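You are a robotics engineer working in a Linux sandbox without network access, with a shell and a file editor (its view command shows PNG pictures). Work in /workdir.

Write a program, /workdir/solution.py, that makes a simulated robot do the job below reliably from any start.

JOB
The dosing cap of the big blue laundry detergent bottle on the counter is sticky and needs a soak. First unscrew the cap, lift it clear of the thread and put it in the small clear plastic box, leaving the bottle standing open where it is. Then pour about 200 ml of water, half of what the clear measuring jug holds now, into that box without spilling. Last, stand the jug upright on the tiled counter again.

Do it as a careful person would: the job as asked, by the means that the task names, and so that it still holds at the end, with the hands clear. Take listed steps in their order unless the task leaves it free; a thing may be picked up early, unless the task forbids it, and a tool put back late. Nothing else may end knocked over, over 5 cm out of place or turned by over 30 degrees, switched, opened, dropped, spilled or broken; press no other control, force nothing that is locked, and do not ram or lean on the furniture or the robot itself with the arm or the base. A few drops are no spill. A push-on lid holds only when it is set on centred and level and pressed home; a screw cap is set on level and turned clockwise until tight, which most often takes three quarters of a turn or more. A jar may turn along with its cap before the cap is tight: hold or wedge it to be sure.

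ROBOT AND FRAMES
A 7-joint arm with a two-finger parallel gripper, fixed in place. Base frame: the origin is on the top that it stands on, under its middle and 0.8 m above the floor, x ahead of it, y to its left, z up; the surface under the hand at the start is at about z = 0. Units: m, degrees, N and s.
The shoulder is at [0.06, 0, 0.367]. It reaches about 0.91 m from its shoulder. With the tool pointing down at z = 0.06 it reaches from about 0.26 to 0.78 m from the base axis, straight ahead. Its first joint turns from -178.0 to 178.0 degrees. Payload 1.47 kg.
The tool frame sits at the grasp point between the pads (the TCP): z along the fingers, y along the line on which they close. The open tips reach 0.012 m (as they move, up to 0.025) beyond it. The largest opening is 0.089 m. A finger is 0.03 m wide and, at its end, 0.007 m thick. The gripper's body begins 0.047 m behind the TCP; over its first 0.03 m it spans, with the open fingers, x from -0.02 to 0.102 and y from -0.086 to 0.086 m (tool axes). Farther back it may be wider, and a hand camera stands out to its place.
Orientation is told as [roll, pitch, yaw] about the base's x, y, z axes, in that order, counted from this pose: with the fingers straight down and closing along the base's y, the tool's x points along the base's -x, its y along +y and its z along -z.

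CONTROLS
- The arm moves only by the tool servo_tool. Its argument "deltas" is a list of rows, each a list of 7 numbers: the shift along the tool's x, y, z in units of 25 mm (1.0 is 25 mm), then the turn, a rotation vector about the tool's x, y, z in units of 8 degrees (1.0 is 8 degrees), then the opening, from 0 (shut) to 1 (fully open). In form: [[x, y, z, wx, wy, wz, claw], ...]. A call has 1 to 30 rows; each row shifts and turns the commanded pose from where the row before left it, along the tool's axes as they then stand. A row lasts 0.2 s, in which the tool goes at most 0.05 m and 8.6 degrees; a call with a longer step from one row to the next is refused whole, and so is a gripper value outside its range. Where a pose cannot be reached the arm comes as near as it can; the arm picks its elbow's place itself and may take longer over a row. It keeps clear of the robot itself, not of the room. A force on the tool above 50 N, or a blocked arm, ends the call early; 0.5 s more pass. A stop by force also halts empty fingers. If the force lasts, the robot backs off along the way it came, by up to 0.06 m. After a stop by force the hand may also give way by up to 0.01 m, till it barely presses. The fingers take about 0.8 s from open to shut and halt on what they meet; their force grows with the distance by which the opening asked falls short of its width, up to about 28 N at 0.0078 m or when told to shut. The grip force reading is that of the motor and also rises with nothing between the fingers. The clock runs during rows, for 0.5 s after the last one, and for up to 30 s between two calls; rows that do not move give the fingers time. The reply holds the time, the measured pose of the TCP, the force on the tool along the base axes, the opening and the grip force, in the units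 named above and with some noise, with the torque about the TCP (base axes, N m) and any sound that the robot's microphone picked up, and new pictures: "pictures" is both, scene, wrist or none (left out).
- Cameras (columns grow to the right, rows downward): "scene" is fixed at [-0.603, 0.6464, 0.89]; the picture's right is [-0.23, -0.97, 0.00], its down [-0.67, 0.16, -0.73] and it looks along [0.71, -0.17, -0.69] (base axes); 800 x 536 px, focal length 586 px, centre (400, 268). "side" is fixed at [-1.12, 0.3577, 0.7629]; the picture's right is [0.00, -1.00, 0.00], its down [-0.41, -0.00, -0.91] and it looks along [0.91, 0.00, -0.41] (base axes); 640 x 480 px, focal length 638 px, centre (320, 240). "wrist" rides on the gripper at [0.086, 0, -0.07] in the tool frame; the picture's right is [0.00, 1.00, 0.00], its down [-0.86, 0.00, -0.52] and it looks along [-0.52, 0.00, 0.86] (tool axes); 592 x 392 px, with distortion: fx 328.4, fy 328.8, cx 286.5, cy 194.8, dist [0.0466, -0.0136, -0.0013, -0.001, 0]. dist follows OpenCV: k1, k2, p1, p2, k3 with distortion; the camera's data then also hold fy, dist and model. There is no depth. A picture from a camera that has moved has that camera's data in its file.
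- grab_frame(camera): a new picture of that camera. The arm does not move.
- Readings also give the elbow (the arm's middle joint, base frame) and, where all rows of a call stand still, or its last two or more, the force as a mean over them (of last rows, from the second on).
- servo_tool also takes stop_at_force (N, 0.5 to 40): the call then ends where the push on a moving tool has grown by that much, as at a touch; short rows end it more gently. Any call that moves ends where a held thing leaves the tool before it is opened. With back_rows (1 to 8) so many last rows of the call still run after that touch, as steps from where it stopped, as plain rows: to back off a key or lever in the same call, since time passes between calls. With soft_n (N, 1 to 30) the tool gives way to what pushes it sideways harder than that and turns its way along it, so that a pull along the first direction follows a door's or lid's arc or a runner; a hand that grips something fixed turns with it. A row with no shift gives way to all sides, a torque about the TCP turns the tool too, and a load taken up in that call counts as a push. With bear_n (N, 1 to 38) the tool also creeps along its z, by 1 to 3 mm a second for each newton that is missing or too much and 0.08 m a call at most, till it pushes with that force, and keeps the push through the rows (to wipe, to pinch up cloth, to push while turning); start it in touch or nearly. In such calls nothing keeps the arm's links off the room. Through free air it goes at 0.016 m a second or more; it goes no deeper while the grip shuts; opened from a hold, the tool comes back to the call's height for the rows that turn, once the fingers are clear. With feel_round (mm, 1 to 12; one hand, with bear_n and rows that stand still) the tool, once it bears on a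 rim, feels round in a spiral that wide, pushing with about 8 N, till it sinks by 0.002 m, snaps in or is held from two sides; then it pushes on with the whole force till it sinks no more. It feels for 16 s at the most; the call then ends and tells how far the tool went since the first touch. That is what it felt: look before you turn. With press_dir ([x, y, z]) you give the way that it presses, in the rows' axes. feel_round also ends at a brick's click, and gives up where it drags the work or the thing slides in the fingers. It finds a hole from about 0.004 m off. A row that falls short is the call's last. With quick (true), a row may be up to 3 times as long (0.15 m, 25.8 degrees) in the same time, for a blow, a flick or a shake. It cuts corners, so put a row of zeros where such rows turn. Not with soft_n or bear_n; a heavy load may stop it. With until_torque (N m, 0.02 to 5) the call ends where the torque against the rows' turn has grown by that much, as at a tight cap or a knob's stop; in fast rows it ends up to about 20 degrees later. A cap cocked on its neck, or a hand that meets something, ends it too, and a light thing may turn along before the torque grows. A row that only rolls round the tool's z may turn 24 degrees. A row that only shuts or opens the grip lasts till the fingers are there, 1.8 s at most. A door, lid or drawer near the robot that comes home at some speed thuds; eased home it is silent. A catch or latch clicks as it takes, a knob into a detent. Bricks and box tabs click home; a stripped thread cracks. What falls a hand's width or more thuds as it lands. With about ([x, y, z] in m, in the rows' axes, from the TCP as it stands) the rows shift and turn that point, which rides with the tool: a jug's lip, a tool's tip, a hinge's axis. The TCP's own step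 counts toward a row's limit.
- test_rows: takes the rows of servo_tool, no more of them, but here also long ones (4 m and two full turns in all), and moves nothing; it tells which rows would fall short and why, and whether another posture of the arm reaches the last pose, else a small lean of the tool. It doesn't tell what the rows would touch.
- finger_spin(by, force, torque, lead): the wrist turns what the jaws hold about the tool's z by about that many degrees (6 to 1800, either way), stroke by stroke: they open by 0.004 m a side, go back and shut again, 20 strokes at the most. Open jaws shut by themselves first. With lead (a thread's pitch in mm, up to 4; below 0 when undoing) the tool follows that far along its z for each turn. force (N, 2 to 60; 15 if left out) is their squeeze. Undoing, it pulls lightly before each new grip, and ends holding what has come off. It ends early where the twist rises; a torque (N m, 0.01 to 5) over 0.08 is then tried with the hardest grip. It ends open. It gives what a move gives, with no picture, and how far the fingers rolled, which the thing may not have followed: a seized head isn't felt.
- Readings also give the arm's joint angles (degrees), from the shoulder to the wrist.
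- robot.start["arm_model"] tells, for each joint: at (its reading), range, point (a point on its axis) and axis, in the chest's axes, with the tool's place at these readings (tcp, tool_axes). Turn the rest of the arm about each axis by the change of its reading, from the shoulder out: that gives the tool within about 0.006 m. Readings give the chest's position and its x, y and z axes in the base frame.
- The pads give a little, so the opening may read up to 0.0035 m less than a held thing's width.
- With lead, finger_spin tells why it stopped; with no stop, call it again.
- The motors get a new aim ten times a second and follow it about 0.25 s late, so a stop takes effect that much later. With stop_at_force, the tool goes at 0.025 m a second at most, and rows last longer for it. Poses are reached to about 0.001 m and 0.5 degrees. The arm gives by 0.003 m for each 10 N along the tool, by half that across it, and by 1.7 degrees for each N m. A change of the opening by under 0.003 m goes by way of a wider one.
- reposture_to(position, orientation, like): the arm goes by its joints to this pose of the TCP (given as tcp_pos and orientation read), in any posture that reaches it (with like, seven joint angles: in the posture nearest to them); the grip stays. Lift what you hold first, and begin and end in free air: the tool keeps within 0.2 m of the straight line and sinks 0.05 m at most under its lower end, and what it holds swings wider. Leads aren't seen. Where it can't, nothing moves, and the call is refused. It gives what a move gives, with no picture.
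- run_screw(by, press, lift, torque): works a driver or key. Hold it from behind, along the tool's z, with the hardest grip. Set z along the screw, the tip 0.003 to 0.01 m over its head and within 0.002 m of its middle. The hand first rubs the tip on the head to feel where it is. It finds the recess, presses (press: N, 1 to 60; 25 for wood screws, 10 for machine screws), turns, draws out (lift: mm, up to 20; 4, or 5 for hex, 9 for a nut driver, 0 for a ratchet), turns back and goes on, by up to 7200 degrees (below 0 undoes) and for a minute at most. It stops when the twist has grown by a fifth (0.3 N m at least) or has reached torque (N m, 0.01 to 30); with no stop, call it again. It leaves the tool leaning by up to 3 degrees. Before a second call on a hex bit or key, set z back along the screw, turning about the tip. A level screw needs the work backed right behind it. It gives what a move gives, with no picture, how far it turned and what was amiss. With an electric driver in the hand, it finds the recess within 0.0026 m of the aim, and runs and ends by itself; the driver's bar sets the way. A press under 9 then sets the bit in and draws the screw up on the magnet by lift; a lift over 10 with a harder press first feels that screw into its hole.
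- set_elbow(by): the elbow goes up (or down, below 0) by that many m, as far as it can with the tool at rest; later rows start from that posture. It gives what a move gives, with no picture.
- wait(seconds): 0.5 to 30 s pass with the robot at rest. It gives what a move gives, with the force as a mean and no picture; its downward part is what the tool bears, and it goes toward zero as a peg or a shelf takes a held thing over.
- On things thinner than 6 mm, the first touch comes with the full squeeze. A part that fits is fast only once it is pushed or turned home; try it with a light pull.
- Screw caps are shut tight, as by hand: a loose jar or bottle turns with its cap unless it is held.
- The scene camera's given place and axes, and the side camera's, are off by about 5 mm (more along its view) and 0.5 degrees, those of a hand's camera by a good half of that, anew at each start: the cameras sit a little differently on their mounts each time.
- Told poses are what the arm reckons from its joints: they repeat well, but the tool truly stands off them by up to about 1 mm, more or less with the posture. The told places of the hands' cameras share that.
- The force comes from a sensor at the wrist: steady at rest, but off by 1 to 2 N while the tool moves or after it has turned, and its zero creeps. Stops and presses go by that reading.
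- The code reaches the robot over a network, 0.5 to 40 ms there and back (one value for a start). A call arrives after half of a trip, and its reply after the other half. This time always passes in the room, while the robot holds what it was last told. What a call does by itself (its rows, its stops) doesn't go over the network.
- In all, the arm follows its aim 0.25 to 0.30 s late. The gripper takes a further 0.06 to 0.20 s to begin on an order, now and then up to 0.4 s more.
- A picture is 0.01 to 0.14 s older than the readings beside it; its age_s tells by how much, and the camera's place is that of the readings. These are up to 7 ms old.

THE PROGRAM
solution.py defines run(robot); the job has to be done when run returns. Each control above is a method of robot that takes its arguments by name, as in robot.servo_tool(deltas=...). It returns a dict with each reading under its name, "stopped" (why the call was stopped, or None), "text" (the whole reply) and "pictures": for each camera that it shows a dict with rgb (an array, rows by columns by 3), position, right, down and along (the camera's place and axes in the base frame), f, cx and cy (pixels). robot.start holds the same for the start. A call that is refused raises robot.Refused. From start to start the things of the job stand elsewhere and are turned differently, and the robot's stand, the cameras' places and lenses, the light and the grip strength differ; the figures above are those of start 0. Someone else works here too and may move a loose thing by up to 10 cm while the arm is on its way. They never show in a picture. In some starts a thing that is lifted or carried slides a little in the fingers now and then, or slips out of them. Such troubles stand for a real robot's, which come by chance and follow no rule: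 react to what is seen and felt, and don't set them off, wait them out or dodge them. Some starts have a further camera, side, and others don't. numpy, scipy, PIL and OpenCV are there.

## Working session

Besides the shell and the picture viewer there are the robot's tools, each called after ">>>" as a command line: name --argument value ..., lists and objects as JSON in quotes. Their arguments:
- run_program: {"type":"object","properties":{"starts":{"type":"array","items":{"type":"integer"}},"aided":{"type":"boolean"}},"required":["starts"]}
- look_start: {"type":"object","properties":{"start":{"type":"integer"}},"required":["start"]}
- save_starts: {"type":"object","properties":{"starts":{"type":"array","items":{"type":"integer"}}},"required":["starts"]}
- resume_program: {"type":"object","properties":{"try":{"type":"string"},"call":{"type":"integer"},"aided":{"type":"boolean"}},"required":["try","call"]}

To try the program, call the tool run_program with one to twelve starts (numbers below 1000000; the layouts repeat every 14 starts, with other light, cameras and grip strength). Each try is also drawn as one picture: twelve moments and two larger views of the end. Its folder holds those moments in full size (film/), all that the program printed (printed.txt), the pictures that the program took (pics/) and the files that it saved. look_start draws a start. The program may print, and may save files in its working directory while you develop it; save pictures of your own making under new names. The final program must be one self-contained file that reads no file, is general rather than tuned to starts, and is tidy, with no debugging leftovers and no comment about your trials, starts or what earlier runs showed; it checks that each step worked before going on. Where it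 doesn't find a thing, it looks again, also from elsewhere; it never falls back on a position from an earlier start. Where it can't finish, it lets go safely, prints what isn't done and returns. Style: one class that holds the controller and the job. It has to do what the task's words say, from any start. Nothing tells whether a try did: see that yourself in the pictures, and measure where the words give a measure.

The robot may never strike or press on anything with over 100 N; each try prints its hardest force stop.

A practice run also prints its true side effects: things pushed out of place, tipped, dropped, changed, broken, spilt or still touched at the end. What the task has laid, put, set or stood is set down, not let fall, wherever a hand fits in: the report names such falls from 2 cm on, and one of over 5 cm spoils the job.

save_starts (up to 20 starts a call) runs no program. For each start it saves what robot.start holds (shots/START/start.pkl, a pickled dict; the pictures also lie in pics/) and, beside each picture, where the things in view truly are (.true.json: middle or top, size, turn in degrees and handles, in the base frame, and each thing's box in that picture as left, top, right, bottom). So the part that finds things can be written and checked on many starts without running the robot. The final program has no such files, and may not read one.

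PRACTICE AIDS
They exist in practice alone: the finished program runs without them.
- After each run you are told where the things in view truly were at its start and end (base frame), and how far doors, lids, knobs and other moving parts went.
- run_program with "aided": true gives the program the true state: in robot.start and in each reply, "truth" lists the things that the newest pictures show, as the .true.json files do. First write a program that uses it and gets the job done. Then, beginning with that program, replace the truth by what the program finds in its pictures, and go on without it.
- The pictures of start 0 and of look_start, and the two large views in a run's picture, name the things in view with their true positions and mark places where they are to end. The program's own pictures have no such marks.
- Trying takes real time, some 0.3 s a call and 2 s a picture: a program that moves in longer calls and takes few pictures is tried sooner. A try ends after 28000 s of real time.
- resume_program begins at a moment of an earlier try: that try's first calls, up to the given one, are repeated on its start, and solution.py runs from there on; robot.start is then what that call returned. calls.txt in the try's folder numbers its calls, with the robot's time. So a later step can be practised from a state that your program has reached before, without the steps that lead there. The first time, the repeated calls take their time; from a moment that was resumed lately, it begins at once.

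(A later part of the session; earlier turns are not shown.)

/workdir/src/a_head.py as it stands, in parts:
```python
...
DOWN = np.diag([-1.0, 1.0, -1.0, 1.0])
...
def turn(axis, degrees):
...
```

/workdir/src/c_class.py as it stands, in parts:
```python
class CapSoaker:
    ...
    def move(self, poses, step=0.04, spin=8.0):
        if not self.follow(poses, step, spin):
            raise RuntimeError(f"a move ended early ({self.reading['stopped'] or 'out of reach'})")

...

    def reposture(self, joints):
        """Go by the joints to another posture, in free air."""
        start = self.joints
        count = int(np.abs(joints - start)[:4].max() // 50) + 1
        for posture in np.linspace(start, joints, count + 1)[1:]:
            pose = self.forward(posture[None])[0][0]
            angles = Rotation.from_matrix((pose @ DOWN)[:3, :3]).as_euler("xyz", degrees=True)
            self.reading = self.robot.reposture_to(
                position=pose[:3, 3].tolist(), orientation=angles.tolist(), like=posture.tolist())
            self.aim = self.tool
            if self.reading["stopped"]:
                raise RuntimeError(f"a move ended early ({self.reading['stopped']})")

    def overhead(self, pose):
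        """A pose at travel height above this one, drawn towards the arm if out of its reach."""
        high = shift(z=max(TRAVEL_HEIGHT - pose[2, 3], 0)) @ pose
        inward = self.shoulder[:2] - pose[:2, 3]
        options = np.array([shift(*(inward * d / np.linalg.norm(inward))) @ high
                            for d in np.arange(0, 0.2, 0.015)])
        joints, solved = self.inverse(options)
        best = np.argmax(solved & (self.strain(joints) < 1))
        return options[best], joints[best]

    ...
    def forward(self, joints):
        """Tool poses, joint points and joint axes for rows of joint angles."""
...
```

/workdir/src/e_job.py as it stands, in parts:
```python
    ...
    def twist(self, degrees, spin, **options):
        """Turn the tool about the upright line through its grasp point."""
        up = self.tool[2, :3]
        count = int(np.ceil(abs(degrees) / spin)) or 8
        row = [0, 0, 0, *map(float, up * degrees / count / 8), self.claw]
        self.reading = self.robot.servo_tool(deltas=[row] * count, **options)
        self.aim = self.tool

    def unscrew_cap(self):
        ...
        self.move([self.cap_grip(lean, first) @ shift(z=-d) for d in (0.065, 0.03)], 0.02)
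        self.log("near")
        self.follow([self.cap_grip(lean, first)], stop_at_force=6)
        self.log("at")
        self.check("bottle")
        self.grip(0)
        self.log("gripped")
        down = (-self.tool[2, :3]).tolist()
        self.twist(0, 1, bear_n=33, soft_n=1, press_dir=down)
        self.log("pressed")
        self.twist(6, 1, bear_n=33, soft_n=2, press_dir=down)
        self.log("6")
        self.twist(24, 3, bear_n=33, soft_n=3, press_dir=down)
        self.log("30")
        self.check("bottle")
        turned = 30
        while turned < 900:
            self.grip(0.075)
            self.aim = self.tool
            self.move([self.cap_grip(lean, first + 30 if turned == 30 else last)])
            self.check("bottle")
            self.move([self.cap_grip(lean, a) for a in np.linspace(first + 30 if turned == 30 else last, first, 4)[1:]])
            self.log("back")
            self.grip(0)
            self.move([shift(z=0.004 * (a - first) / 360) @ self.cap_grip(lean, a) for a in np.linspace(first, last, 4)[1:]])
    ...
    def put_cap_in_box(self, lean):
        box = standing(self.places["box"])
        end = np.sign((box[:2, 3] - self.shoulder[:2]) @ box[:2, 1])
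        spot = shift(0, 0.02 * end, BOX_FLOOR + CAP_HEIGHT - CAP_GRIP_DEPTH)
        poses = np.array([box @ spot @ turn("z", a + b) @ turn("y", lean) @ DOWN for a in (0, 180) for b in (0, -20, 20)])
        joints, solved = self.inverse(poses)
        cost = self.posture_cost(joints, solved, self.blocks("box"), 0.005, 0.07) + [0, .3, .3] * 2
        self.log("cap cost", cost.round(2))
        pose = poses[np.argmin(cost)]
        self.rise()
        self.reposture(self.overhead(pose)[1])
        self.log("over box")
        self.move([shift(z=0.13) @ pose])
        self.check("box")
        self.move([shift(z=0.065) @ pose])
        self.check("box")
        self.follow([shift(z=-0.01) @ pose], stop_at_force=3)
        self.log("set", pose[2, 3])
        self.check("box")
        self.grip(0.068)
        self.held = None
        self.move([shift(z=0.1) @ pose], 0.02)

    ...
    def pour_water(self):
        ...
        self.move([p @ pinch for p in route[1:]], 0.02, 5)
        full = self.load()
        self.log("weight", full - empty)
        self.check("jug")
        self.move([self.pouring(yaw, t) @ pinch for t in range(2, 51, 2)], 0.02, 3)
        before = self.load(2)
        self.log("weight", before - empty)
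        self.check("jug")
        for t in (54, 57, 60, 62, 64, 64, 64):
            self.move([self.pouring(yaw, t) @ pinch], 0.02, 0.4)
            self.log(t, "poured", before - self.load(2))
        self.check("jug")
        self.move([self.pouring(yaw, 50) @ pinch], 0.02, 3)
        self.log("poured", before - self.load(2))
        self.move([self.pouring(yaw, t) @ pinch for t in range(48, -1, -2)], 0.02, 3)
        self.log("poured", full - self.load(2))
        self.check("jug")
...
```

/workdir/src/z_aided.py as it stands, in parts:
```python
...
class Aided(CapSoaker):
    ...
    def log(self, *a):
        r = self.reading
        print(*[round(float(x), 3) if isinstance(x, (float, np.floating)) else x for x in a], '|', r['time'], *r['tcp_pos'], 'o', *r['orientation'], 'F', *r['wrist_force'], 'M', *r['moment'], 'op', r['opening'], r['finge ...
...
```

```bash
cd /workdir && python3 - <<'EOF'
s=open('src/e_job.py').read()
s=s.replace("bear_n=33","bear_n=22")
s=s.replace('''        self.log("30")
''','''        self.log("30")
        self.twist(0, 1, bear_n=1, soft_n=3, press_dir=down)
        self.log("eased")
''')
s=s.replace("/ spin)) or 8","/ spin)) or 12")
s=s.replace('turn("z", a + b) @ turn("y", lean) @ DOWN','turn("z", a + b) @ turn("y", min(lean, 35)) @ DOWN')
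s=s.replace("for t in (54, 57, 60, 62, 64, 64, 64):","for t in (60, 64, 64):")
open('src/e_job.py','w').write(s)
s=open('src/c_class.py').read()
a=s.index("    def reposture"); b=s.index("    def overhead")
s=s[:a]+'''    def reposture(self, joints):
        """Go by the joints to another posture, in free air."""
        count = int(np.abs(joints - self.joints)[:4].max() // 50) + 1
        postures = np.linspace(self.joints, joints, 8 * count + 1)[1:]
        for leg in postures.reshape(count, 8, 7):
            poses = self.forward(leg)[0]
            angles = Rotation.from_matrix((poses[-1] @ DOWN)[:3, :3]).as_euler("xyz", degrees=True)
            try:
                self.reading = self.robot.reposture_to(
                    position=poses[-1, :3, 3].tolist(), orientation=angles.tolist(),
                    like=leg[-1].tolist())
            except self.robot.Refused:
                self.log("REFUSED", *leg[-1].round())
                self.move(list(poses))
                continue
            self.aim = self.tool
            if self.reading["stopped"]:
                raise RuntimeError(f"a move ended early ({self.reading['stopped']})")

'''+s[b:]
open('src/c_class.py','w').write(s)
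EOF
cat src/a_head.py src/c_class.py src/e_job.py src/z_aided.py > solution.py
cat > dev/summ.py <<'EOF'
import sys,re
for d in sys.argv[1:]:
    print('==',d); hand=[];pour=[]
    for l in open(d+'/log.txt'):
        w=l.split()
        if not w: continue
        if w[0] in('gripped','pressed','6','30','eased') and '|' in l:
            m=re.search(r'\| \S+ (\S+ \S+ \S+) o (.*) F (.*) M (.*) op.* q( -?\d+){7}(.*)',l); print('  ',w[0],m[1].split()[2],'F',m[3],'Mz',m[4].split()[2],m[6][:30],end=';')
            if w[0]=='eased': print()
        elif w[0]=='in': hand.append(w[2]+re.sub(r'[\s.]+',' ',l[l.index('['):]))
        elif 'poured' in w[:2]: pour.append(l.split('|')[0].split()[-1])
        elif w[0] in('MOVED','plans'): print('  ',l.split('|')[0],l.split('|')[1].split()[0])
        elif w[0] in('REFUSED','FAILED'): print('  ',l.strip())
    print('  ',*hand); print('   poured',*pour)
EOF
```

```text
(no output)
```

>>> run_program --starts '[0,1,2,3,4,5,6,7,8,11,12,13]' --aided true

```text
start 0: the program ran to its end; ended at 178 s after 107 calls; force stops 0; side effects: none; picture: runs/012_start0/film.png
truly, at the start (base frame, m): laundry detergent middle [0.08, 0.755, 0.142], turned 124.0 degrees; lid middle [0.08, 0.755, 0.267], turned 124.0 degrees; clear plastic box middle [0.297, 0.586, 0.03], turned -78.0 degrees; measuring jug middle [0.169, 0.389, 0.073], turned -78.0 degrees; tiled counter top [0.24, 0.25, 0.0], turned -90.0 degrees; bottle cap middle [0.504, 0.376, 0.229], turned -140.0 degrees; bottle cap middle [0.592, 0.417, 0.319], turned -125.0 degrees; shoe soap bottle middle [0.504, 0.376, 0.117], turned -140.0 degrees
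truly, at the end (base frame, m): laundry detergent middle [0.08, 0.755, 0.142], turned 124.0 degrees; lid middle [0.317, 0.59, 0.028], turned 75.0 degrees; clear plastic box middle [0.298, 0.587, 0.03], turned -78.0 degrees; measuring jug middle [0.168, 0.391, 0.073], turned -80.0 degrees; tiled counter top [0.24, 0.25, 0.0], turned -90.0 degrees; bottle cap middle [0.504, 0.376, 0.229], turned -140.0 degrees; bottle cap middle [0.592, 0.417, 0.319], turned -125.0 degrees; spray head middle [0.419, 0.883, 0.305], turned to 0.0 degrees (shut -25.0, open 30.0); clear lid middle [0.296, 0.591, 0.002], turned -78.0 degrees; shoe soap bottle middle [0.504, 0.376, 0.117], turned -140.0 degrees; tap gooseneck middle [0.517, 0.894, 0.404], turned to 0.0 degrees (shut -20.0, open 15.0); big water bottle middle [0.592, 0.417, 0.162], turned -125.0 degrees; green basin middle [0.501, 0.625, 0.04], turned -90.0 degrees
truly, parts that move: right insole heel turns from -75 (shut) to 75 (open) degrees: 0 at the start, 0 to 0 on the way, 0 at the end; right insole toe turns from -75 (shut) to 75 (open) degrees: -0 at the start, -0 to -0 on the way, -0 at the end; spray head turns from -25 (shut) to 30 (open) degrees: 0 at the start, 0 to 0 on the way, 0 at the end; tap gooseneck turns from -20 (shut) to 15 (open) degrees: 0 at the start, 0 to 0 on the way, 0 at the end; tap spout turns from -70 (shut) to 70 (open) degrees: 0 at the start, 0 to 0 on the way, 0 at the end; tap lever turns from 0 (shut) to 90 (open) degrees: 0 at the start, 0 to 0 on the way, 0 at the end

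start 1: the program ran to its end; ended at 166 s after 97 calls; force stops 0; side effects: none; picture: runs/012_start1/film.png
truly, at the start (base frame, m): laundry detergent middle [0.669, 0.053, 0.142], turned 139.0 degrees; lid middle [0.669, 0.053, 0.267], turned 139.0 degrees; clear plastic box middle [0.437, -0.297, 0.03], turned -168.0 degrees; measuring jug middle [0.209, -0.229, 0.073], turned 30.0 degrees; tiled counter top [0.1, -0.24, 0.0], turned -180.0 degrees; bottle cap middle [0.226, -0.504, 0.229], turned 130.0 degrees; bottle cap middle [0.267, -0.592, 0.319], turned 145.0 degrees; spray head middle [0.733, -0.419, 0.305], turned to 0.0 degrees (shut -25.0, open 30.0); clear lid middle [0.441, -0.296, 0.003], turned -168.0 degrees
truly, at the end (base frame, m): laundry detergent middle [0.669, 0.053, 0.142], turned 140.0 degrees; lid middle [0.44, -0.316, 0.028], turned 139.0 degrees; clear plastic box middle [0.437, -0.297, 0.03], turned -168.0 degrees; measuring jug middle [0.199, -0.235, 0.073], turned 42.0 degrees; tiled counter top [0.1, -0.24, 0.0], turned -180.0 degrees; bottle cap middle [0.226, -0.504, 0.229], turned 130.0 degrees; spray head middle [0.733, -0.419, 0.305], turned to 0.0 degrees (shut -25.0, open 30.0); bottle cap middle [0.267, -0.592, 0.319], turned 145.0 degrees; clear lid middle [0.441, -0.296, 0.002], turned -168.0 degrees; tap gooseneck middle [0.744, -0.516, 0.404], turned to 0.0 degrees (shut -20.0, open 15.0); shoe soap bottle middle [0.226, -0.504, 0.117], turned 130.0 degrees; green basin middle [0.475, -0.501, 0.04], turned 180.0 degrees; big water bottle middle [0.267, -0.592, 0.162], turned 145.0 degrees
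truly, parts that move: spray head turns from -25 (shut) to 30 (open) degrees: 0 at the start, 0 to 0 on the way, 0 at the end; right insole toe turns from -75 (shut) to 75 (open) degrees: -0 at the start, -0 to -0 on the way, -0 at the end; right insole heel turns from -75 (shut) to 75 (open) degrees: 0 at the start, 0 to 0 on the way, 0 at the end; tap gooseneck turns from -20 (shut) to 15 (open) degrees: 0 at the start, 0 to 0 on the way, 0 at the end; tap spout turns from -70 (shut) to 70 (open) degrees: 0 at the start, 0 to 0 on the way, 0 at the end; tap lever turns from 0 (shut) to 90 (open) degrees: 0 at the start, 0 to 0 on the way, 0 at the end

start 2: the program ran to its end; ended at 206 s after 123 calls; force stops 0; side effects: none; picture: runs/012_start2/film.png
truly, at the start (base frame, m): laundry detergent middle [0.008, 0.861, 0.142], turned 26.0 degrees; lid middle [0.008, 0.861, 0.267], turned 26.0 degrees; clear plastic box middle [0.347, 0.586, 0.03], turned -78.0 degrees; measuring jug middle [0.121, 0.406, 0.073], turned -1.0 degrees; tiled counter top [0.29, 0.25, 0.0], turned -90.0 degrees
truly, at the end (base frame, m): laundry detergent middle [0.008, 0.862, 0.142], turned 28.0 degrees; lid middle [0.37, 0.581, 0.028], turned 1.0 degrees; clear plastic box middle [0.348, 0.587, 0.03], turned -78.0 degrees; measuring jug middle [0.108, 0.409, 0.073], turned -13.0 degrees; tiled counter top [0.29, 0.25, 0.0], turned -90.0 degrees; bottle cap middle [0.554, 0.376, 0.229], turned -140.0 degrees; bottle cap middle [0.642, 0.417, 0.319], turned -125.0 degrees; spray head middle [0.469, 0.883, 0.305], turned to 0.0 degrees (shut -25.0, open 30.0); clear lid middle [0.346, 0.591, 0.002], turned -78.0 degrees; shoe soap bottle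 middle [0.554, 0.376, 0.117], turned -140.0 degrees; tap gooseneck middle [0.567, 0.894, 0.404], turned to 0.0 degrees (shut -20.0, open 15.0); big water bottle middle [0.642, 0.417, 0.162], turned -125.0 degrees; green basin middle [0.551, 0.625, 0.04], turned -90.0 degrees
truly, parts that move: right insole heel turns from -75 (shut) to 75 (open) degrees: 0 at the start, 0 to 0 on the way, 0 at the end; spray head turns from -25 (shut) to 30 (open) degrees: 0 at the start, 0 to 0 on the way, 0 at the end; tap gooseneck turns from -20 (shut) to 15 (open) degrees: 0 at the start, 0 to 0 on the way, 0 at the end; right insole toe turns from -75 (shut) to 75 (open) degrees: -0 at the start, -0 to -0 on the way, -0 at the end; left insole heel turns from -75 (shut) to 75 (open) degrees: -2.6 at the start, -2.6 to -2.6 on the way, -2.6 at the end; tap spout turns from -70 (shut) to 70 (open) degrees: 0 at the start, 0 to 0 on the way, 0 at the end; tap lever turns from 0 (shut) to 90 (open) degrees: 0 at the start, 0 to 0 on the way, 0 at the end

start 3: the program ran to its end; ended at 177 s after 100 calls; force stops 0; side effects: none; picture: runs/012_start3/film.png
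truly, at the start (base frame, m): laundry detergent middle [0.259, 0.137, 0.142], turned 141.0 degrees; lid middle [0.259, 0.137, 0.267], turned 141.0 degrees; clear plastic box middle [0.313, 0.347, 0.03], turned 12.0 degrees; measuring jug middle [0.628, 0.082, 0.073], turned -87.0 degrees; tiled counter top [0.65, 0.29, 0.0], turned 0.0 degrees
truly, at the end (base frame, m): laundry detergent middle [0.259, 0.136, 0.142], turned 145.0 degrees; lid middle [0.307, 0.365, 0.028], turned 89.0 degrees; clear plastic box middle [0.314, 0.348, 0.03], turned 12.0 degrees; measuring jug middle [0.63, 0.083, 0.073], turned -88.0 degrees; tiled counter top [0.65, 0.29, 0.0], turned 0.0 degrees; spray head middle [0.017, 0.469, 0.305], turned to 0.0 degrees (shut -25.0, open 30.0); bottle cap middle [0.524, 0.554, 0.229], turned -50.0 degrees; bottle cap middle [0.483, 0.642, 0.319], turned -35.0 degrees; tap gooseneck middle [0.006, 0.566, 0.404], turned to 0.0 degrees (shut -20.0, open 15.0); clear lid middle [0.309, 0.346, 0.002], turned 12.0 degrees; green basin middle [0.275, 0.551, 0.04], turned 0.0 degrees; shoe soap bottle middle [0.524, 0.554, 0.117], turned -50.0 degrees; big water bottle middle [0.483, 0.642, 0.162], turned -35.0 degrees
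truly, parts that move: right insole heel turns from -75 (shut) to 75 (open) degrees: 0 at the start, 0 to 0 on the way, 0 at the end; right insole toe turns from -75 (shut) to 75 (open) degrees: -0 at the start, -0 to -0 on the way, -0 at the end; spray head turns from -25 (shut) to 30 (open) degrees: 0 at the start, 0 to 0 on the way, 0 at the end; tap gooseneck turns from -20 (shut) to 15 (open) degrees: 0 at the start, 0 to 0 on the way, 0 at the end; tap lever turns from 0 (shut) to 90 (open) degrees: 0 at the start, 0 to 0 on the way, 0 at the end; tap spout turns from -70 (shut) to 70 (open) degrees: 0 at the start, 0 to 0 on the way, 0 at the end; dial turns from 0 (shut) to 355 (open) degrees: 0 at the start, 0 to 0 on the way, 0 at the end

start 4: the program ran to its end; ended at 173 s after 99 calls; force stops 0; side effects: none; picture: runs/012_start4/film.png
truly, at the start (base frame, m): laundry detergent middle [0.363, 0.414, 0.142], turned -22.0 degrees; lid middle [0.363, 0.414, 0.267], turned -22.0 degrees; clear plastic box middle [0.66, 0.169, 0.03], turned -123.0 degrees; measuring jug middle [0.24, 0.227, 0.073], turned -117.0 degrees; tiled counter top [0.382, -0.028, 0.0], turned -135.0 degrees; bottle cap middle [0.658, -0.126, 0.229], turned 175.0 degrees; bottle cap middle [0.749, -0.159, 0.319], turned -170.0 degrees
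truly, at the end (base frame, m): laundry detergent middle [0.363, 0.414, 0.142], turned -22.0 degrees; lid middle [0.676, 0.157, 0.028], turned -45.0 degrees; clear plastic box middle [0.661, 0.169, 0.03], turned -123.0 degrees; measuring jug middle [0.24, 0.23, 0.073], turned -115.0 degrees; tiled counter top [0.382, -0.028, 0.0], turned -135.0 degrees; bottle cap middle [0.658, -0.126, 0.229], turned 175.0 degrees; bottle cap middle [0.749, -0.159, 0.319], turned -170.0 degrees; spray head middle [0.956, 0.293, 0.305], turned to 0.0 degrees (shut -25.0, open 30.0); clear lid middle [0.663, 0.173, 0.002], turned -123.0 degrees; shoe soap bottle middle [0.658, -0.126, 0.117], turned 175.0 degrees; tap gooseneck middle [1.033, 0.232, 0.404], turned to 0.0 degrees (shut -20.0, open 15.0); big water bottle middle [0.749, -0.159, 0.162], turned -170.0 degrees; green basin middle [0.831, 0.052, 0.04], turned -135.0 degrees
truly, parts that move: right insole heel turns from -75 (shut) to 75 (open) degrees: 0 at the start, 0 to 0 on the way, 0 at the end; spray head turns from -25 (shut) to 30 (open) degrees: 0 at the start, 0 to 0 on the way, 0 at the end; tap gooseneck turns from -20 (shut) to 15 (open) degrees: 0 at the start, 0 to 0 on the way, 0 at the end; right insole toe turns from -75 (shut) to 75 (open) degrees: -0 at the start, -0 to -0 on the way, -0 at the end; tap spout turns from -70 (shut) to 70 (open) degrees: 0 at the start, 0 to 0 on the way, 0 at the end; tap lever turns from 0 (shut) to 90 (open) degrees: 0 at the start, 0 to 0 on the way, 0 at the end

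start 5: the program ran to its end; ended at 204 s after 113 calls; force stops 0; side effects: none; picture: runs/012_start5/film.png
truly, at the start (base frame, m): laundry detergent middle [0.133, 0.345, 0.142], turned 59.0 degrees; lid middle [0.133, 0.345, 0.267], turned 59.0 degrees; clear plastic box middle [0.347, 0.186, 0.03], turned -78.0 degrees; measuring jug middle [0.089, -0.228, 0.073], turned 108.0 degrees; tiled counter top [0.29, -0.15, 0.0], turned -90.0 degrees; spray switch middle [0.449, 0.487, 0.325], turned to -0.0 degrees (shut 0.0, open 22.0); spray head middle [0.469, 0.483, 0.305], turned to 0.0 degrees (shut -25.0, open 30.0); tap gooseneck middle [0.567, 0.494, 0.404], turned to 0.0 degrees (shut -20.0, open 15.0)
truly, at the end (base frame, m): laundry detergent middle [0.133, 0.345, 0.142], turned 60.0 degrees; lid middle [0.365, 0.193, 0.028], turned -101.0 degrees; clear plastic box middle [0.347, 0.187, 0.03], turned -78.0 degrees; measuring jug middle [0.089, -0.228, 0.073], turned 110.0 degrees; tiled counter top [0.29, -0.15, 0.0], turned -90.0 degrees; spray head middle [0.469, 0.483, 0.305], turned to 0.0 degrees (shut -25.0, open 30.0); bottle cap middle [0.554, -0.024, 0.229], turned -140.0 degrees; bottle cap middle [0.642, 0.017, 0.319], turned -125.0 degrees; tap gooseneck middle [0.567, 0.494, 0.404], turned to 0.0 degrees (shut -20.0, open 15.0); clear lid middle [0.346, 0.191, 0.002], turned -78.0 degrees; green basin middle [0.551, 0.225, 0.04], turned -90.0 degrees; shoe soap bottle middle [0.554, -0.024, 0.117], turned -140.0 degrees; big water bottle middle [0.642, 0.017, 0.162], turned -125.0 degrees
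truly, parts that move: spray switch turns from 0 (shut) to 22 (open) degrees: -0 at the start, -0 to -0 on the way, -0 at the end; spray head turns from -25 (shut) to 30 (open) degrees: 0 at the start, 0 to 0 on the way, 0 at the end; tap gooseneck turns from -20 (shut) to 15 (open) degrees: 0 at the start, 0 to 0 on the way, 0 at the end; tap spout turns from -70 (shut) to 70 (open) degrees: 0 at the start, 0 to 0 on the way, 0 at the end; tap lever turns from 0 (shut) to 90 (open) degrees: 0 at the start, 0 to 0 on the way, 0 at the end; tile cleaner bottle trigger turns from 0 (shut) to 20 (open) degrees: -0 at the start, -0 to -0 on the way, -0 at the end; right insole heel turns from -75 (shut) to 75 (open) degrees: 0 at the start, 0 to 0 on the way, 0 at the end; right insole toe turns from -75 (shut) to 75 (open) degrees: -0 at the start, -0 to -0 on the way, -0 at the end

start 6: the program crashed; ended at 69 s after 42 calls; force stops 0; side effects: laundry detergent/cap is still touched; picture: runs/012_start6/film.png
truly, at the start (base frame, m): laundry detergent middle [0.012, -0.219, 0.142], turned 144.0 degrees; lid middle [0.012, -0.219, 0.267], turned 144.0 degrees; clear plastic box middle [0.347, -0.314, 0.03], turned -78.0 degrees; measuring jug middle [0.036, -0.62, 0.073], turned 32.0 degrees; tiled counter top [0.29, -0.65, 0.0], turned -90.0 degrees; spray head middle [0.469, -0.017, 0.305], turned to 0.0 degrees (shut -25.0, open 30.0); bottle cap middle [0.554, -0.524, 0.229], turned -140.0 degrees; bottle cap middle [0.642, -0.483, 0.319], turned -125.0 degrees; tap gooseneck middle [0.566, -0.006, 0.404], turned to 0.0 degrees (shut -20.0, open 15.0)
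truly, at the end (base frame, m): laundry detergent middle [0.012, -0.219, 0.142], turned 145.0 degrees; lid middle [0.012, -0.219, 0.302], turned -125.0 degrees; clear plastic box middle [0.347, -0.314, 0.03], turned -78.0 degrees; measuring jug middle [0.036, -0.62, 0.073], turned 32.0 degrees; tiled counter top [0.29, -0.65, 0.0], turned -90.0 degrees
truly, parts that move: spray head turns from -25 (shut) to 30 (open) degrees: 0 at the start, 0 to 0 on the way, 0 at the end; tap gooseneck turns from -20 (shut) to 15 (open) degrees: 0 at the start, 0 to 0 on the way, 0 at the end; right insole heel turns from -75 (shut) to 75 (open) degrees: 0 at the start, 0 to 0 on the way, 0 at the end; tap lever turns from 0 (shut) to 90 (open) degrees: 0 at the start, 0 to 0 on the way, 0 at the end
Traceback (most recent call last):
  File "solution.py", line 673, in run
    try: a.run()
         ~~~~~^^
  File "solution.py", line 621, in run
    self.put_cap_in_box(lean)
    ~~~~~~~~~~~~~~~~~~~^^^^^^
  File "solution.py", line 486, in put_cap_in_box
    self.rise()
    ~~~~~~~~~^^
  File "solution.py", line 266, in rise
    self.move([self.overhead(self.tool)[0]])
    ~~~~~~~~~^^^^^^^^^^^^^^^^^^^^^^^^^^^^^^^
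  File "solution.py", line 223, in move
    raise RuntimeError(f"a move ended early ({self.reading['stopped'] or 'out of reach'})")
RuntimeError: a move ended early (stopped in row 1: the arm was blocked (arm near the robot's body); the commanded pose is now the measured one)

start 7: the program ran to its end; ended at 166 s after 96 calls; force stops 0; side effects: none; picture: runs/012_start7/film.png
truly, at the start (base frame, m): laundry detergent middle [-0.002, 0.526, 0.142], turned 64.0 degrees; lid middle [-0.002, 0.526, 0.267], turned 64.0 degrees; clear plastic box middle [0.347, 0.286, 0.03], turned -78.0 degrees; measuring jug middle [0.269, 0.113, 0.073], turned -11.0 degrees; tiled counter top [0.29, -0.05, 0.0], turned -90.0 degrees; spray switch middle [0.449, 0.587, 0.325], turned to -0.0 degrees (shut 0.0, open 22.0); spray head middle [0.469, 0.583, 0.305], turned to 0.0 degrees (shut -25.0, open 30.0); tap gooseneck middle [0.567, 0.594, 0.404], turned to 0.0 degrees (shut -20.0, open 15.0); tap spout middle [0.66, 0.605, 0.303], turned to 0.0 degrees (shut -70.0, open 70.0)
truly, at the end (base frame, m): laundry detergent middle [-0.002, 0.526, 0.142], turned 64.0 degrees; lid middle [0.367, 0.29, 0.028], turned 54.0 degrees; clear plastic box middle [0.347, 0.287, 0.03], turned -78.0 degrees; measuring jug middle [0.267, 0.114, 0.073], turned -12.0 degrees; tiled counter top [0.29, -0.05, 0.0], turned -90.0 degrees; spray switch middle [0.449, 0.587, 0.325], turned to -0.0 degrees (shut 0.0, open 22.0); spray head middle [0.469, 0.583, 0.305], turned to 0.0 degrees (shut -25.0, open 30.0); bottle cap middle [0.554, 0.076, 0.229], turned -140.0 degrees; bottle cap middle [0.642, 0.117, 0.319], turned -125.0 degrees; tap gooseneck middle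 [0.567, 0.594, 0.404], turned to 0.0 degrees (shut -20.0, open 15.0); clear lid middle [0.346, 0.291, 0.002], turned -78.0 degrees; green basin middle [0.551, 0.325, 0.04], turned -90.0 degrees; shoe soap bottle middle [0.554, 0.076, 0.117], turned -140.0 degrees; big water bottle middle [0.642, 0.117, 0.162], turned -125.0 degrees
truly, parts that move: spray switch turns from 0 (shut) to 22 (open) degrees: -0 at the start, -0 to -0 on the way, -0 at the end; spray head turns from -25 (shut) to 30 (open) degrees: 0 at the start, 0 to 0 on the way, 0 at the end; tap gooseneck turns from -20 (shut) to 15 (open) degrees: 0 at the start, 0 to 0 on the way, 0 at the end; tap spout turns from -70 (shut) to 70 (open) degrees: 0 at the start, 0 to 0 on the way, 0 at the end; right insole toe turns from -75 (shut) to 75 (open) degrees: -0 at the start, -0 to -0 on the way, -0 at the end; right insole heel turns from -75 (shut) to 75 (open) degrees: 0 at the start, 0 to 0 on the way, 0 at the end

start 8: the program ran to its end; ended at 182 s after 99 calls; force stops 0; side effects: none; picture: runs/012_start8/film.png
truly, at the start (base frame, m): laundry detergent middle [0.315, 0.147, 0.142], turned 125.0 degrees; lid middle [0.315, 0.147, 0.267], turned 124.0 degrees; clear plastic box middle [0.313, 0.347, 0.03], turned 12.0 degrees; measuring jug middle [0.692, 0.031, 0.073], turned -95.0 degrees; tiled counter top [0.65, 0.29, 0.0], turned 0.0 degrees; bottle cap middle [0.524, 0.554, 0.229], turned -50.0 degrees; bottle cap middle [0.483, 0.642, 0.319], turned -35.0 degrees
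truly, at the end (base frame, m): laundry detergent middle [0.314, 0.147, 0.142], turned 126.0 degrees; lid middle [0.31, 0.366, 0.028], turned 91.0 degrees; clear plastic box middle [0.314, 0.347, 0.03], turned 12.0 degrees; measuring jug middle [0.694, 0.032, 0.073], turned -96.0 degrees; tiled counter top [0.65, 0.29, 0.0], turned 0.0 degrees; spray head middle [0.017, 0.469, 0.305], turned to 0.0 degrees (shut -25.0, open 30.0); bottle cap middle [0.524, 0.554, 0.229], turned -50.0 degrees; bottle cap middle [0.483, 0.642, 0.319], turned -35.0 degrees; tap gooseneck middle [0.006, 0.566, 0.404], turned to 0.0 degrees (shut -20.0, open 15.0); clear lid middle [0.309, 0.346, 0.002], turned 12.0 degrees; green basin middle [0.275, 0.551, 0.04], turned 0.0 degrees; shoe soap bottle middle [0.524, 0.554, 0.117], turned -50.0 degrees; big water bottle middle [0.483, 0.642, 0.162], turned -35.0 degrees
truly, parts that move: right insole heel turns from -75 (shut) to 75 (open) degrees: 0 at the start, 0 to 0 on the way, 0 at the end; spray head turns from -25 (shut) to 30 (open) degrees: 0 at the start, 0 to 0 on the way, 0 at the end; tap gooseneck turns from -20 (shut) to 15 (open) degrees: 0 at the start, 0 to 0 on the way, 0 at the end; tap lever turns from 0 (shut) to 90 (open) degrees: 0 at the start, 0 to 0 on the way, 0 at the end; tap spout turns from -70 (shut) to 70 (open) degrees: 0 at the start, 0 to 0 on the way, 0 at the end; right insole toe turns from -75 (shut) to 75 (open) degrees: -0 at the start, -0 to -0 on the way, -0 at the end

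start 11: the program ran to its end; ended at 159 s after 94 calls; force stops 0; side effects: none; picture: runs/012_start11/film.png
truly, at the start (base frame, m): laundry detergent middle [0.553, -0.039, 0.142], turned -96.0 degrees; lid middle [0.553, -0.039, 0.267], turned -96.0 degrees; clear plastic box middle [0.436, -0.297, 0.03], turned -168.0 degrees; measuring jug middle [0.204, -0.251, 0.073], turned 171.0 degrees; tiled counter top [0.1, -0.24, 0.0], turned 180.0 degrees
truly, at the end (base frame, m): laundry detergent middle [0.553, -0.039, 0.142], turned -96.0 degrees; lid middle [0.439, -0.317, 0.028], turned -91.0 degrees; clear plastic box middle [0.436, -0.298, 0.03], turned -168.0 degrees; measuring jug middle [0.208, -0.252, 0.073], turned 170.0 degrees; tiled counter top [0.1, -0.24, 0.0], turned 180.0 degrees; bottle cap middle [0.226, -0.504, 0.229], turned 130.0 degrees; spray switch middle [0.737, -0.399, 0.325], turned to -0.0 degrees (shut 0.0, open 22.0); spray head middle [0.733, -0.419, 0.305], turned to 0.0 degrees (shut -25.0, open 30.0); bottle cap middle [0.267, -0.592, 0.319], turned 145.0 degrees; clear lid middle [0.441, -0.296, 0.002], turned -168.0 degrees; tap gooseneck middle [0.744, -0.517, 0.404], turned to 0.0 degrees (shut -20.0, open 15.0); shoe soap bottle middle [0.226, -0.504, 0.117], turned 130.0 degrees; green basin middle [0.474, -0.501, 0.04], turned 180.0 degrees; big water bottle middle [0.267, -0.592, 0.162], turned 145.0 degrees
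truly, parts that move: right insole toe turns from -75 (shut) to 75 (open) degrees: -0 at the start, -0 to -0 on the way, -0 at the end; right insole heel turns from -75 (shut) to 75 (open) degrees: 0 at the start, 0 to 0 on the way, 0 at the end; spray switch turns from 0 (shut) to 22 (open) degrees: -0 at the start, -0 to -0 on the way, -0 at the end; spray head turns from -25 (shut) to 30 (open) degrees: 0 at the start, 0 to 0 on the way, 0 at the end; tap gooseneck turns from -20 (shut) to 15 (open) degrees: 0 at the start, 0 to 0 on the way, 0 at the end; tap spout turns from -70 (shut) to 70 (open) degrees: 0 at the start, 0 to 0 on the way, 0 at the end

start 12: the program ran to its end; ended at 171 s after 97 calls; force stops 0; side effects: none; picture: runs/012_start12/film.png
truly, at the start (base frame, m): laundry detergent middle [0.497, 0.038, 0.142], turned -171.0 degrees; lid middle [0.497, 0.038, 0.267], turned -171.0 degrees; clear plastic box middle [0.313, 0.347, 0.03], turned 12.0 degrees; measuring jug middle [0.461, 0.173, 0.073], turned 1.0 degrees; tiled counter top [0.65, 0.29, 0.0], turned 0.0 degrees
truly, at the end (base frame, m): laundry detergent middle [0.497, 0.038, 0.142], turned -171.0 degrees; lid middle [0.31, 0.366, 0.028], turned -179.0 degrees; clear plastic box middle [0.314, 0.348, 0.03], turned 12.0 degrees; measuring jug middle [0.459, 0.173, 0.073], turned -1.0 degrees; tiled counter top [0.65, 0.29, 0.0], turned 0.0 degrees; spray head middle [0.017, 0.469, 0.305], turned to 0.0 degrees (shut -25.0, open 30.0); bottle cap middle [0.524, 0.554, 0.229], turned -50.0 degrees; bottle cap middle [0.483, 0.642, 0.319], turned -35.0 degrees; tap gooseneck middle [0.006, 0.566, 0.404], turned to 0.0 degrees (shut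 -20.0, open 15.0); clear lid middle [0.309, 0.346, 0.002], turned 12.0 degrees; green basin middle [0.275, 0.551, 0.04], turned 0.0 degrees; shoe soap bottle middle [0.524, 0.554, 0.117], turned -50.0 degrees; big water bottle middle [0.483, 0.642, 0.162], turned -35.0 degrees
truly, parts that move: right insole heel turns from -75 (shut) to 75 (open) degrees: 0 at the start, 0 to 0 on the way, 0 at the end; spray head turns from -25 (shut) to 30 (open) degrees: 0 at the start, 0 to 0 on the way, 0 at the end; tap gooseneck turns from -20 (shut) to 15 (open) degrees: 0 at the start, 0 to 0 on the way, 0 at the end; tap lever turns from 0 (shut) to 90 (open) degrees: 0 at the start, 0 to 0 on the way, 0 at the end; tap spout turns from -70 (shut) to 70 (open) degrees: 0 at the start, 0 to 0 on the way, 0 at the end; right insole toe turns from -75 (shut) to 75 (open) degrees: -0 at the start, -0 to -0 on the way, -0 at the end

start 13: the program crashed; ended at 112 s after 70 calls; force stops 0; side effects: spilled 5 ml or g; jug was dropped, not set down; something was spilt; picture: runs/012_start13/film.png
truly, at the start (base frame, m): laundry detergent middle [0.439, 0.032, 0.142], turned -21.0 degrees; lid middle [0.439, 0.032, 0.267], turned -21.0 degrees; clear plastic box middle [0.313, 0.347, 0.03], turned 12.0 degrees; measuring jug middle [0.723, 0.04, 0.073], turned -21.0 degrees; tiled counter top [0.65, 0.29, 0.0], turned 0.0 degrees
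truly, at the end (base frame, m): laundry detergent middle [0.439, 0.032, 0.142], turned -20.0 degrees; lid middle [0.31, 0.366, 0.028], turned -29.0 degrees; clear plastic box middle [0.314, 0.348, 0.03], turned 12.0 degrees; measuring jug middle [0.72, -0.055, 0.073], turned -25.0 degrees; tiled counter top [0.65, 0.29, 0.0], turned 0.0 degrees; right insole heel middle [0.719, 0.181, 0.003], turned to 0.0 degrees (shut -75.0, open 75.0); right insole middle [0.714, 0.287, 0.005], turned 92.0 degrees; shoelace middle [0.841, 0.233, 0.002]; right insole toe middle [0.707, 0.384, 0.002], turned to -0.0 degrees (shut -75.0, open 75.0)
truly, parts that move: right insole heel turns from -75 (shut) to 75 (open) degrees: 0 at the start, 0 to 0 on the way, 0 at the end; spray head turns from -25 (shut) to 30 (open) degrees: 0 at the start, 0 to 0 on the way, 0 at the end; tap gooseneck turns from -20 (shut) to 15 (open) degrees: 0 at the start, 0 to 0 on the way, 0 at the end; tap lever turns from 0 (shut) to 90 (open) degrees: 0 at the start, 0 to 0 on the way, 0 at the end; tap spout turns from -70 (shut) to 70 (open) degrees: 0 at the start, 0 to 0 on the way, 0 at the end; right insole toe turns from -75 (shut) to 75 (open) degrees: -0 at the start, -0 to -0 on the way, -0 at the end
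Traceback (most recent call last):
  File "solution.py", line 673, in run
    try: a.run()
         ~~~~~^^
  File "solution.py", line 626, in run
    self.pour_water()
    ~~~~~~~~~~~~~~~^^
  File "solution.py", line 591, in pour_water
    self.move([p @ pinch for p in route[1:]], 0.02, 5)
    ~~~~~~~~~^^^^^^^^^^^^^^^^^^^^^^^^^^^^^^^^^^^^^^^^^
  File "solution.py", line 223, in move
    raise RuntimeError(f"a move ended early ({self.reading['stopped'] or 'out of reach'})")
RuntimeError: a move ended early (stopped in row 11: the held thing left the tool; the commanded pose is now the measured one)
```

```bash
cd /workdir && python3 dev/summ.py $(ls -dv runs/012_*)
```

```text
== runs/012_start0
   gripped 0.275 F -1.9 1.7 -0.1 Mz 0.01  ;   pressed 0.2751 F 0.4 -0.7 22.4 Mz -0.02  ;   6 0.2752 F -0.2 0.7 22.1 Mz -0.65  ;   30 0.2755 F -0.2 -1.8 21.4 Mz -0.07  ;   eased 0.2756 F -0.7 2.7 2.2 Mz -0.01  ;
   plans [(0.54, 180, (90, -1, 25), -102, 0)]  96.3
   MOVED jug [ 1.e-03  2.e-03 -3.e+00]  107.5
   11[-2 1 5 ] 0  12[-2 -0 5 ] 1  13[-2 1 5 ] 2  14[-1 0 6 ] 2  15[-2 -0 6 ] 2  21[-34 -53 44 ] 1  22[-32 -52 45 ] 0  23[-32 -53 44 ] 50  24[-33 -53 44 ] 64  25[-33 -52 44 ] 1 
   poured 0.37 1.38 1.62 1.56 1.79
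== runs/012_start1
   gripped 0.2751 F -0.2 0.2 0.4 Mz -0.01  ;   pressed 0.2751 F 0.3 0.0 21.5 Mz 0.0  ;   6 0.275 F -0.3 0.8 23.3 Mz -0.65  ;   30 0.2752 F -0.2 0.0 23.3 Mz -0.13  ;   eased 0.2753 F 4.0 -0.2 0.7 Mz -0.01  ;
   plans [(0.24, 45, (-90, 1, 25), 15, 0)]  86.5
   MOVED jug [-6.0e-03 -8.0e-03  1.1e+01]  159.3
   9[ 0 -1 6 ] 1  10[ 0 -0 6 ] 1  11[-1 -1 6 ] 1  12[ 0 -1 6 ] 1  13[-1 -1 6 ] 1  19[-33 52 44 ] 1  20[-33 53 48 ] 2  21[-33 53 48 ] 48  22[-33 53 48 ] 62  23[-33 53 55 ] 5 
   poured -0.06 1.1 1.39 1.52 1.55
== runs/012_start2
   gripped 0.2747 F 0.7 -2.6 0.6 Mz 0.01  ;   pressed 0.2748 F -0.1 1.2 21.7 Mz -0.05  ;   6 0.2749 F 0.0 0.1 22.3 Mz -0.65  ;   30 0.2753 F -0.3 -0.9 21.1 Mz -0.07  ;   eased 0.2754 F -1.1 2.3 2.3 Mz 0.04  ;
   plans [(0.69, 180, (90, -1, 25), -179, 0)]  114.5
   MOVED jug [-0.003  0.    -2.   ]  127.3
   MOVED jug [-1.e-02  5.e-03 -1.e+01]  199.0
   12[-5 0 4 ] 0  13[-5 0 4 ] 0  14[-7 0 -1 ] 41  15[-6 1 -1 ] 41  16[-6 -0 -1 ] 41  22[-33 -52 44 ] 1  23[-33 -53 47 ] 2  24[-33 -53 48 ] 48  25[-33 -53 47 ] 62  26[-31 -53 50 ] 6 
   poured -0.14 0.44 0.75 1.35 1.43
== runs/012_start3
   gripped 0.2764 F -0.2 0.1 0.3 Mz -0.01  ;   pressed 0.2764 F -0.4 0.2 22.2 Mz 0.18  ;   6 0.2759 F 1.6 -1.7 21.2 Mz -0.57  ;   30 0.2752 F 0.9 -2.9 24.1 Mz -0.28  ;   eased 0.2756 F 2.5 0.9 1.1 Mz 0.0  ;
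   MOVED bottle [-1.e-03 -1.e-03  4.e+00]  37.2
   plans [(0.05, 315, (90, -1, 25), 42, 0)]  94.2
   9[-1 -0 7 ] 0  10[-1 -0 6 ] 0  11[-1 0 3 ] 0  12[-2 0 3 ] 0  13[-2 1 4 ] 0  19[-33 -52 44 ] 1  20[-33 -52 44 ] 1  21[-33 -52 44 ] 50  22[-33 -52 44 ] 64  23[-33 -53 44 ] 1 
   poured 0.48 1.26 1.61 1.81 1.93
== runs/012_start4
   gripped 0.2755 F -0.4 0.2 0.3 Mz 0.02  ;   pressed 0.2754 F -0.4 -1.3 22.9 Mz 0.03  ;   6 0.2756 F -1.3 0.1 21.2 Mz -0.67  ;   30 0.2758 F 0.6 0.2 21.1 Mz -0.08  ;   eased 0.2759 F 2.3 2.6 1.4 Mz 0.01  ;
   plans [(2.69, 255, (-90, 1, 0), 12, 0)]  91.6
   MOVED jug [1.e-03 3.e-03 2.e+00]  165.6
   9[-0 -0 5 ] 1  10[-1 -0 6 ] 1  11[-2 -0 6 ] 1  12[-2 0 5 ] 1  13[-1 -0 5 ] 1  19[-15 52 54 ] 1  20[-15 52 55 ] 0  21[-12 52 59 ] 46  22[-11 52 59 ] 60  23[-12 52 59 ] 4 
   poured 0.1 0.64 0.95 1.14 1.11
== runs/012_start5
   REFUSED -82.0 -41.0 0.0 140.0 0.0 81.0 0.0 | 5.0 0.295 -0.2194 0.4432 o 0.7 -0.2 163.2 F 1.3 0.3 -0.8 M -0.04 0.17 0.01 op 0.0887 0.0 q -43 -30 0 126 -1 84 -26
   gripped 0.2755 F -0.1 0.2 0.3 Mz 0.01  ;   pressed 0.2753 F 0.9 -0.3 21.4 Mz 0.02  ;   6 0.2754 F 0.1 0.0 21.6 Mz -0.67  ;   30 0.2757 F 0.6 -1.4 23.8 Mz -0.08  ;   eased 0.2758 F 2.0 2.0 0.9 Mz 0.06  ;
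   REFUSED -82.0 -41.0 0.0 140.0 0.0 81.0 0.0 | 103.6 0.2737 -0.2076 0.3996 o -0.1 3.2 136.3 F 0.4 0.5 -0.3 M -0.07 0.04 0.0 op 0.0887 0.1 q -42 -39 -2 139 -1 76 1
   plans [(5.95, 300, (90, -1, 0), 192, 5)]  107.6
   REFUSED -82.0 -45.0 0.0 142.0 0.0 83.0 0.0 | 190.2 0.0341 -0.2587 0.4007 o -4.3 0.0 108.1 F 0.2 0.0 -0.4 M -0.01 0.03 0.0 op 0.0887 0.1 q -47 -54 -33 139 -22 90 4
   9[-0 -0 6 ] 1  10[0 0 6 ] 1  11[-2 -0 5 ] 4  12[-2 -1 6 ] 4  13[-3 -1 6 ] 4  19[-14 -51 56 ] 1  20[-14 -50 61 ] 0  21[-13 -51 65 ] 50  22[-13 -51 66 ] 64  23[-14 -51 65 ] 1 
   poured 0.67 1.52 1.65 1.65 1.16
== runs/012_start6
   gripped 0.2755 F 0.0 0.4 0.3 Mz 0.0  ;   pressed 0.2754 F 2.0 -0.1 21.5 Mz -0.05  ;   6 0.2755 F 0.6 -0.7 21.5 Mz -0.67  ;   30 0.2758 F -0.6 1.9 23.0 Mz -0.1  ;   eased 0.2761 F -0.2 -1.8 0.4 Mz -0.03  ;
   FAILED | 68.9 0.0115 -0.2187 0.308 o -0.2 0.1 -177.4 F -0.2 0.2 0.4 M -0.03 -0.03 0.0 op 0.0568 27.7 q -92 -53 -8 160 -7 73 -98 stopped in row 1: the arm was blocked (arm near the robot's body); the commanded pose is now the measured one
   9[0 0 6 ] 0  10[0 0 5 ] 0 
   poured
== runs/012_start7
   gripped 0.2758 F 0.3 -0.3 0.2 Mz -0.01  ;   pressed 0.2757 F 0.6 -1.1 22.6 Mz -0.06  ;   6 0.2758 F -0.8 0.7 21.8 Mz -0.64  ;   30 0.2759 F -0.9 2.2 21.2 Mz -0.09  ;   eased 0.276 F -0.6 2.8 1.1 Mz -0.02  ;
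   plans [(1.51, 285, (70, -1, 25), -64, 0)]  86.7
   9[ 0 -0 6 ] 0  10[0 0 7 ] 0  11[-0 -0 5 ] 1  12[-1 0 6 ] 1  13[ 1 -0 6 ] 1  19[-32 -48 44 ] 1  20[-32 -47 43 ] 1  21[-32 -47 44 ] 50  22[-32 -47 44 ] 63  23[-33 -47 44 ] 1 
   poured 0.78 1.5 1.8 1.73 1.75
== runs/012_start8
   gripped 0.2763 F 0.0 0.3 0.0 Mz -0.01  ;   pressed 0.2762 F -1.4 1.5 22.5 Mz -0.05  ;   6 0.2762 F 1.5 0.0 19.4 Mz -0.65  ;   30 0.2765 F -0.6 -0.8 21.3 Mz -0.12  ;   eased 0.2766 F 3.0 2.0 0.0 Mz -0.01  ;
   plans [(1.53, 345, (70, -1, 25), 80, 0)]  93.4
   MOVED jug [ 0.004 -0.    -2.   ]  105.6
   9[-0 -0 6 ] 0  10[-0 0 7 ] 0  11[0 0 6 ] 0  12[1 0 6 ] 0  13[1 1 6 ] 0  19[-32 -47 43 ] 1  20[-33 -48 43 ] 1  21[-32 -47 44 ] 50  22[-32 -47 44 ] 64  23[-33 -47 43 ] 1 
   poured 0.82 1.75 2.01 1.84 2.0
== runs/012_start11
   gripped 0.2752 F -0.1 -0.2 0.3 Mz 0.0  ;   pressed 0.2752 F 1.3 -0.6 20.0 Mz 0.0  ;   6 0.2752 F 0.1 0.3 22.0 Mz -0.66  ;   30 0.2754 F -0.3 -0.7 23.9 Mz -0.08  ;   eased 0.2753 F 3.3 -0.4 1.6 Mz -0.01  ;
   plans [(0.53, 180, (105, -1, 25), 9, 0)]  84.8
   MOVED jug [0.003 0.    0.   ]  155.1
   9[1 1 5 ] 1  10[1 0 6 ] 1  11[0 0 2 ] 0  12[0 0 2 ] 0  13[ 1 -1 2 ] 0  19[-32 -55 44 ] 1  20[-32 -55 44 ] 1  21[-32 -56 44 ] 50  22[-33 -56 43 ] 64  23[-32 -55 44 ] 1 
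   poured 0.69 1.74 1.94 1.89 1.87
== runs/012_start12
   REFUSED -61.0 -49.0 31.0 123.0 29.0 93.0 78.0 | 0.0 0.3774 -0.0831 0.4412 o 0.0 0.0 0.0 F 0.0 0.0 0.0 M 0.0 0.0 0.0 op 0.0887 0.1 q -103 -64 46 121 43 108 117
   gripped 0.2747 F -0.6 0.2 0.1 Mz 0.02  ;   pressed 0.2747 F 2.4 -0.1 21.4 Mz 0.03  ;   6 0.2747 F 0.5 0.8 22.9 Mz -0.67  ;   30 0.275 F 0.6 0.3 23.0 Mz -0.1  ;   eased 0.2751 F 2.5 1.1 1.5 Mz -0.02  ;
   plans [(0.77, 315, (70, -1, 12), -46, 0)]  90.5
   9[0 0 6 ] 1  10[ 2 -0 6 ] 1  11[ 1 -0 6 ] 1  12[ 1 -0 5 ] 1  13[ 0 -0 6 ] 1  19[-23 -47 50 ] 1  20[-23 -47 49 ] 1  21[-23 -48 49 ] 49  22[-23 -48 49 ] 63  23[-23 -48 50 ] 1 
   poured 0.57 1.13 1.31 1.94 1.8
== runs/012_start13
   gripped 0.2754 F -0.3 -0.4 0.5 Mz 0.12  ;   pressed 0.2753 F -0.1 -0.1 21.9 Mz 0.31  ;   6 0.2753 F 0.4 0.9 21.9 Mz -0.65  ;   30 0.2756 F 0.3 0.0 21.7 Mz -0.08  ;   eased 0.2756 F 3.3 0.1 0.5 Mz -0.01  ;
   plans [(1.98, 330, (-70, -1, 0), -9, 0)]  95.6
   MOVED jug [ 2.e-03 -0.e+00 -3.e+00]  105.5
   FAILED | 111.5 0.6566 0.023 0.2327 o -4.0 -0.2 177.4 F 0.4 -0.1 -0.3 M 0.03 0.04 0.0 op 0.0 22.4 q 1 29 0 93 5 58 1 stopped in row 11: the held thing left the tool; the commanded pose is now the measured one
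   9[-1 0 6 ] 0  10[-0 0 7 ] 0  11[0 1 7 ] 0  12[0 0 7 ] 0  13[0 0 7 ] 1  19[ 12 -46 55 ] 1 
   poured
```

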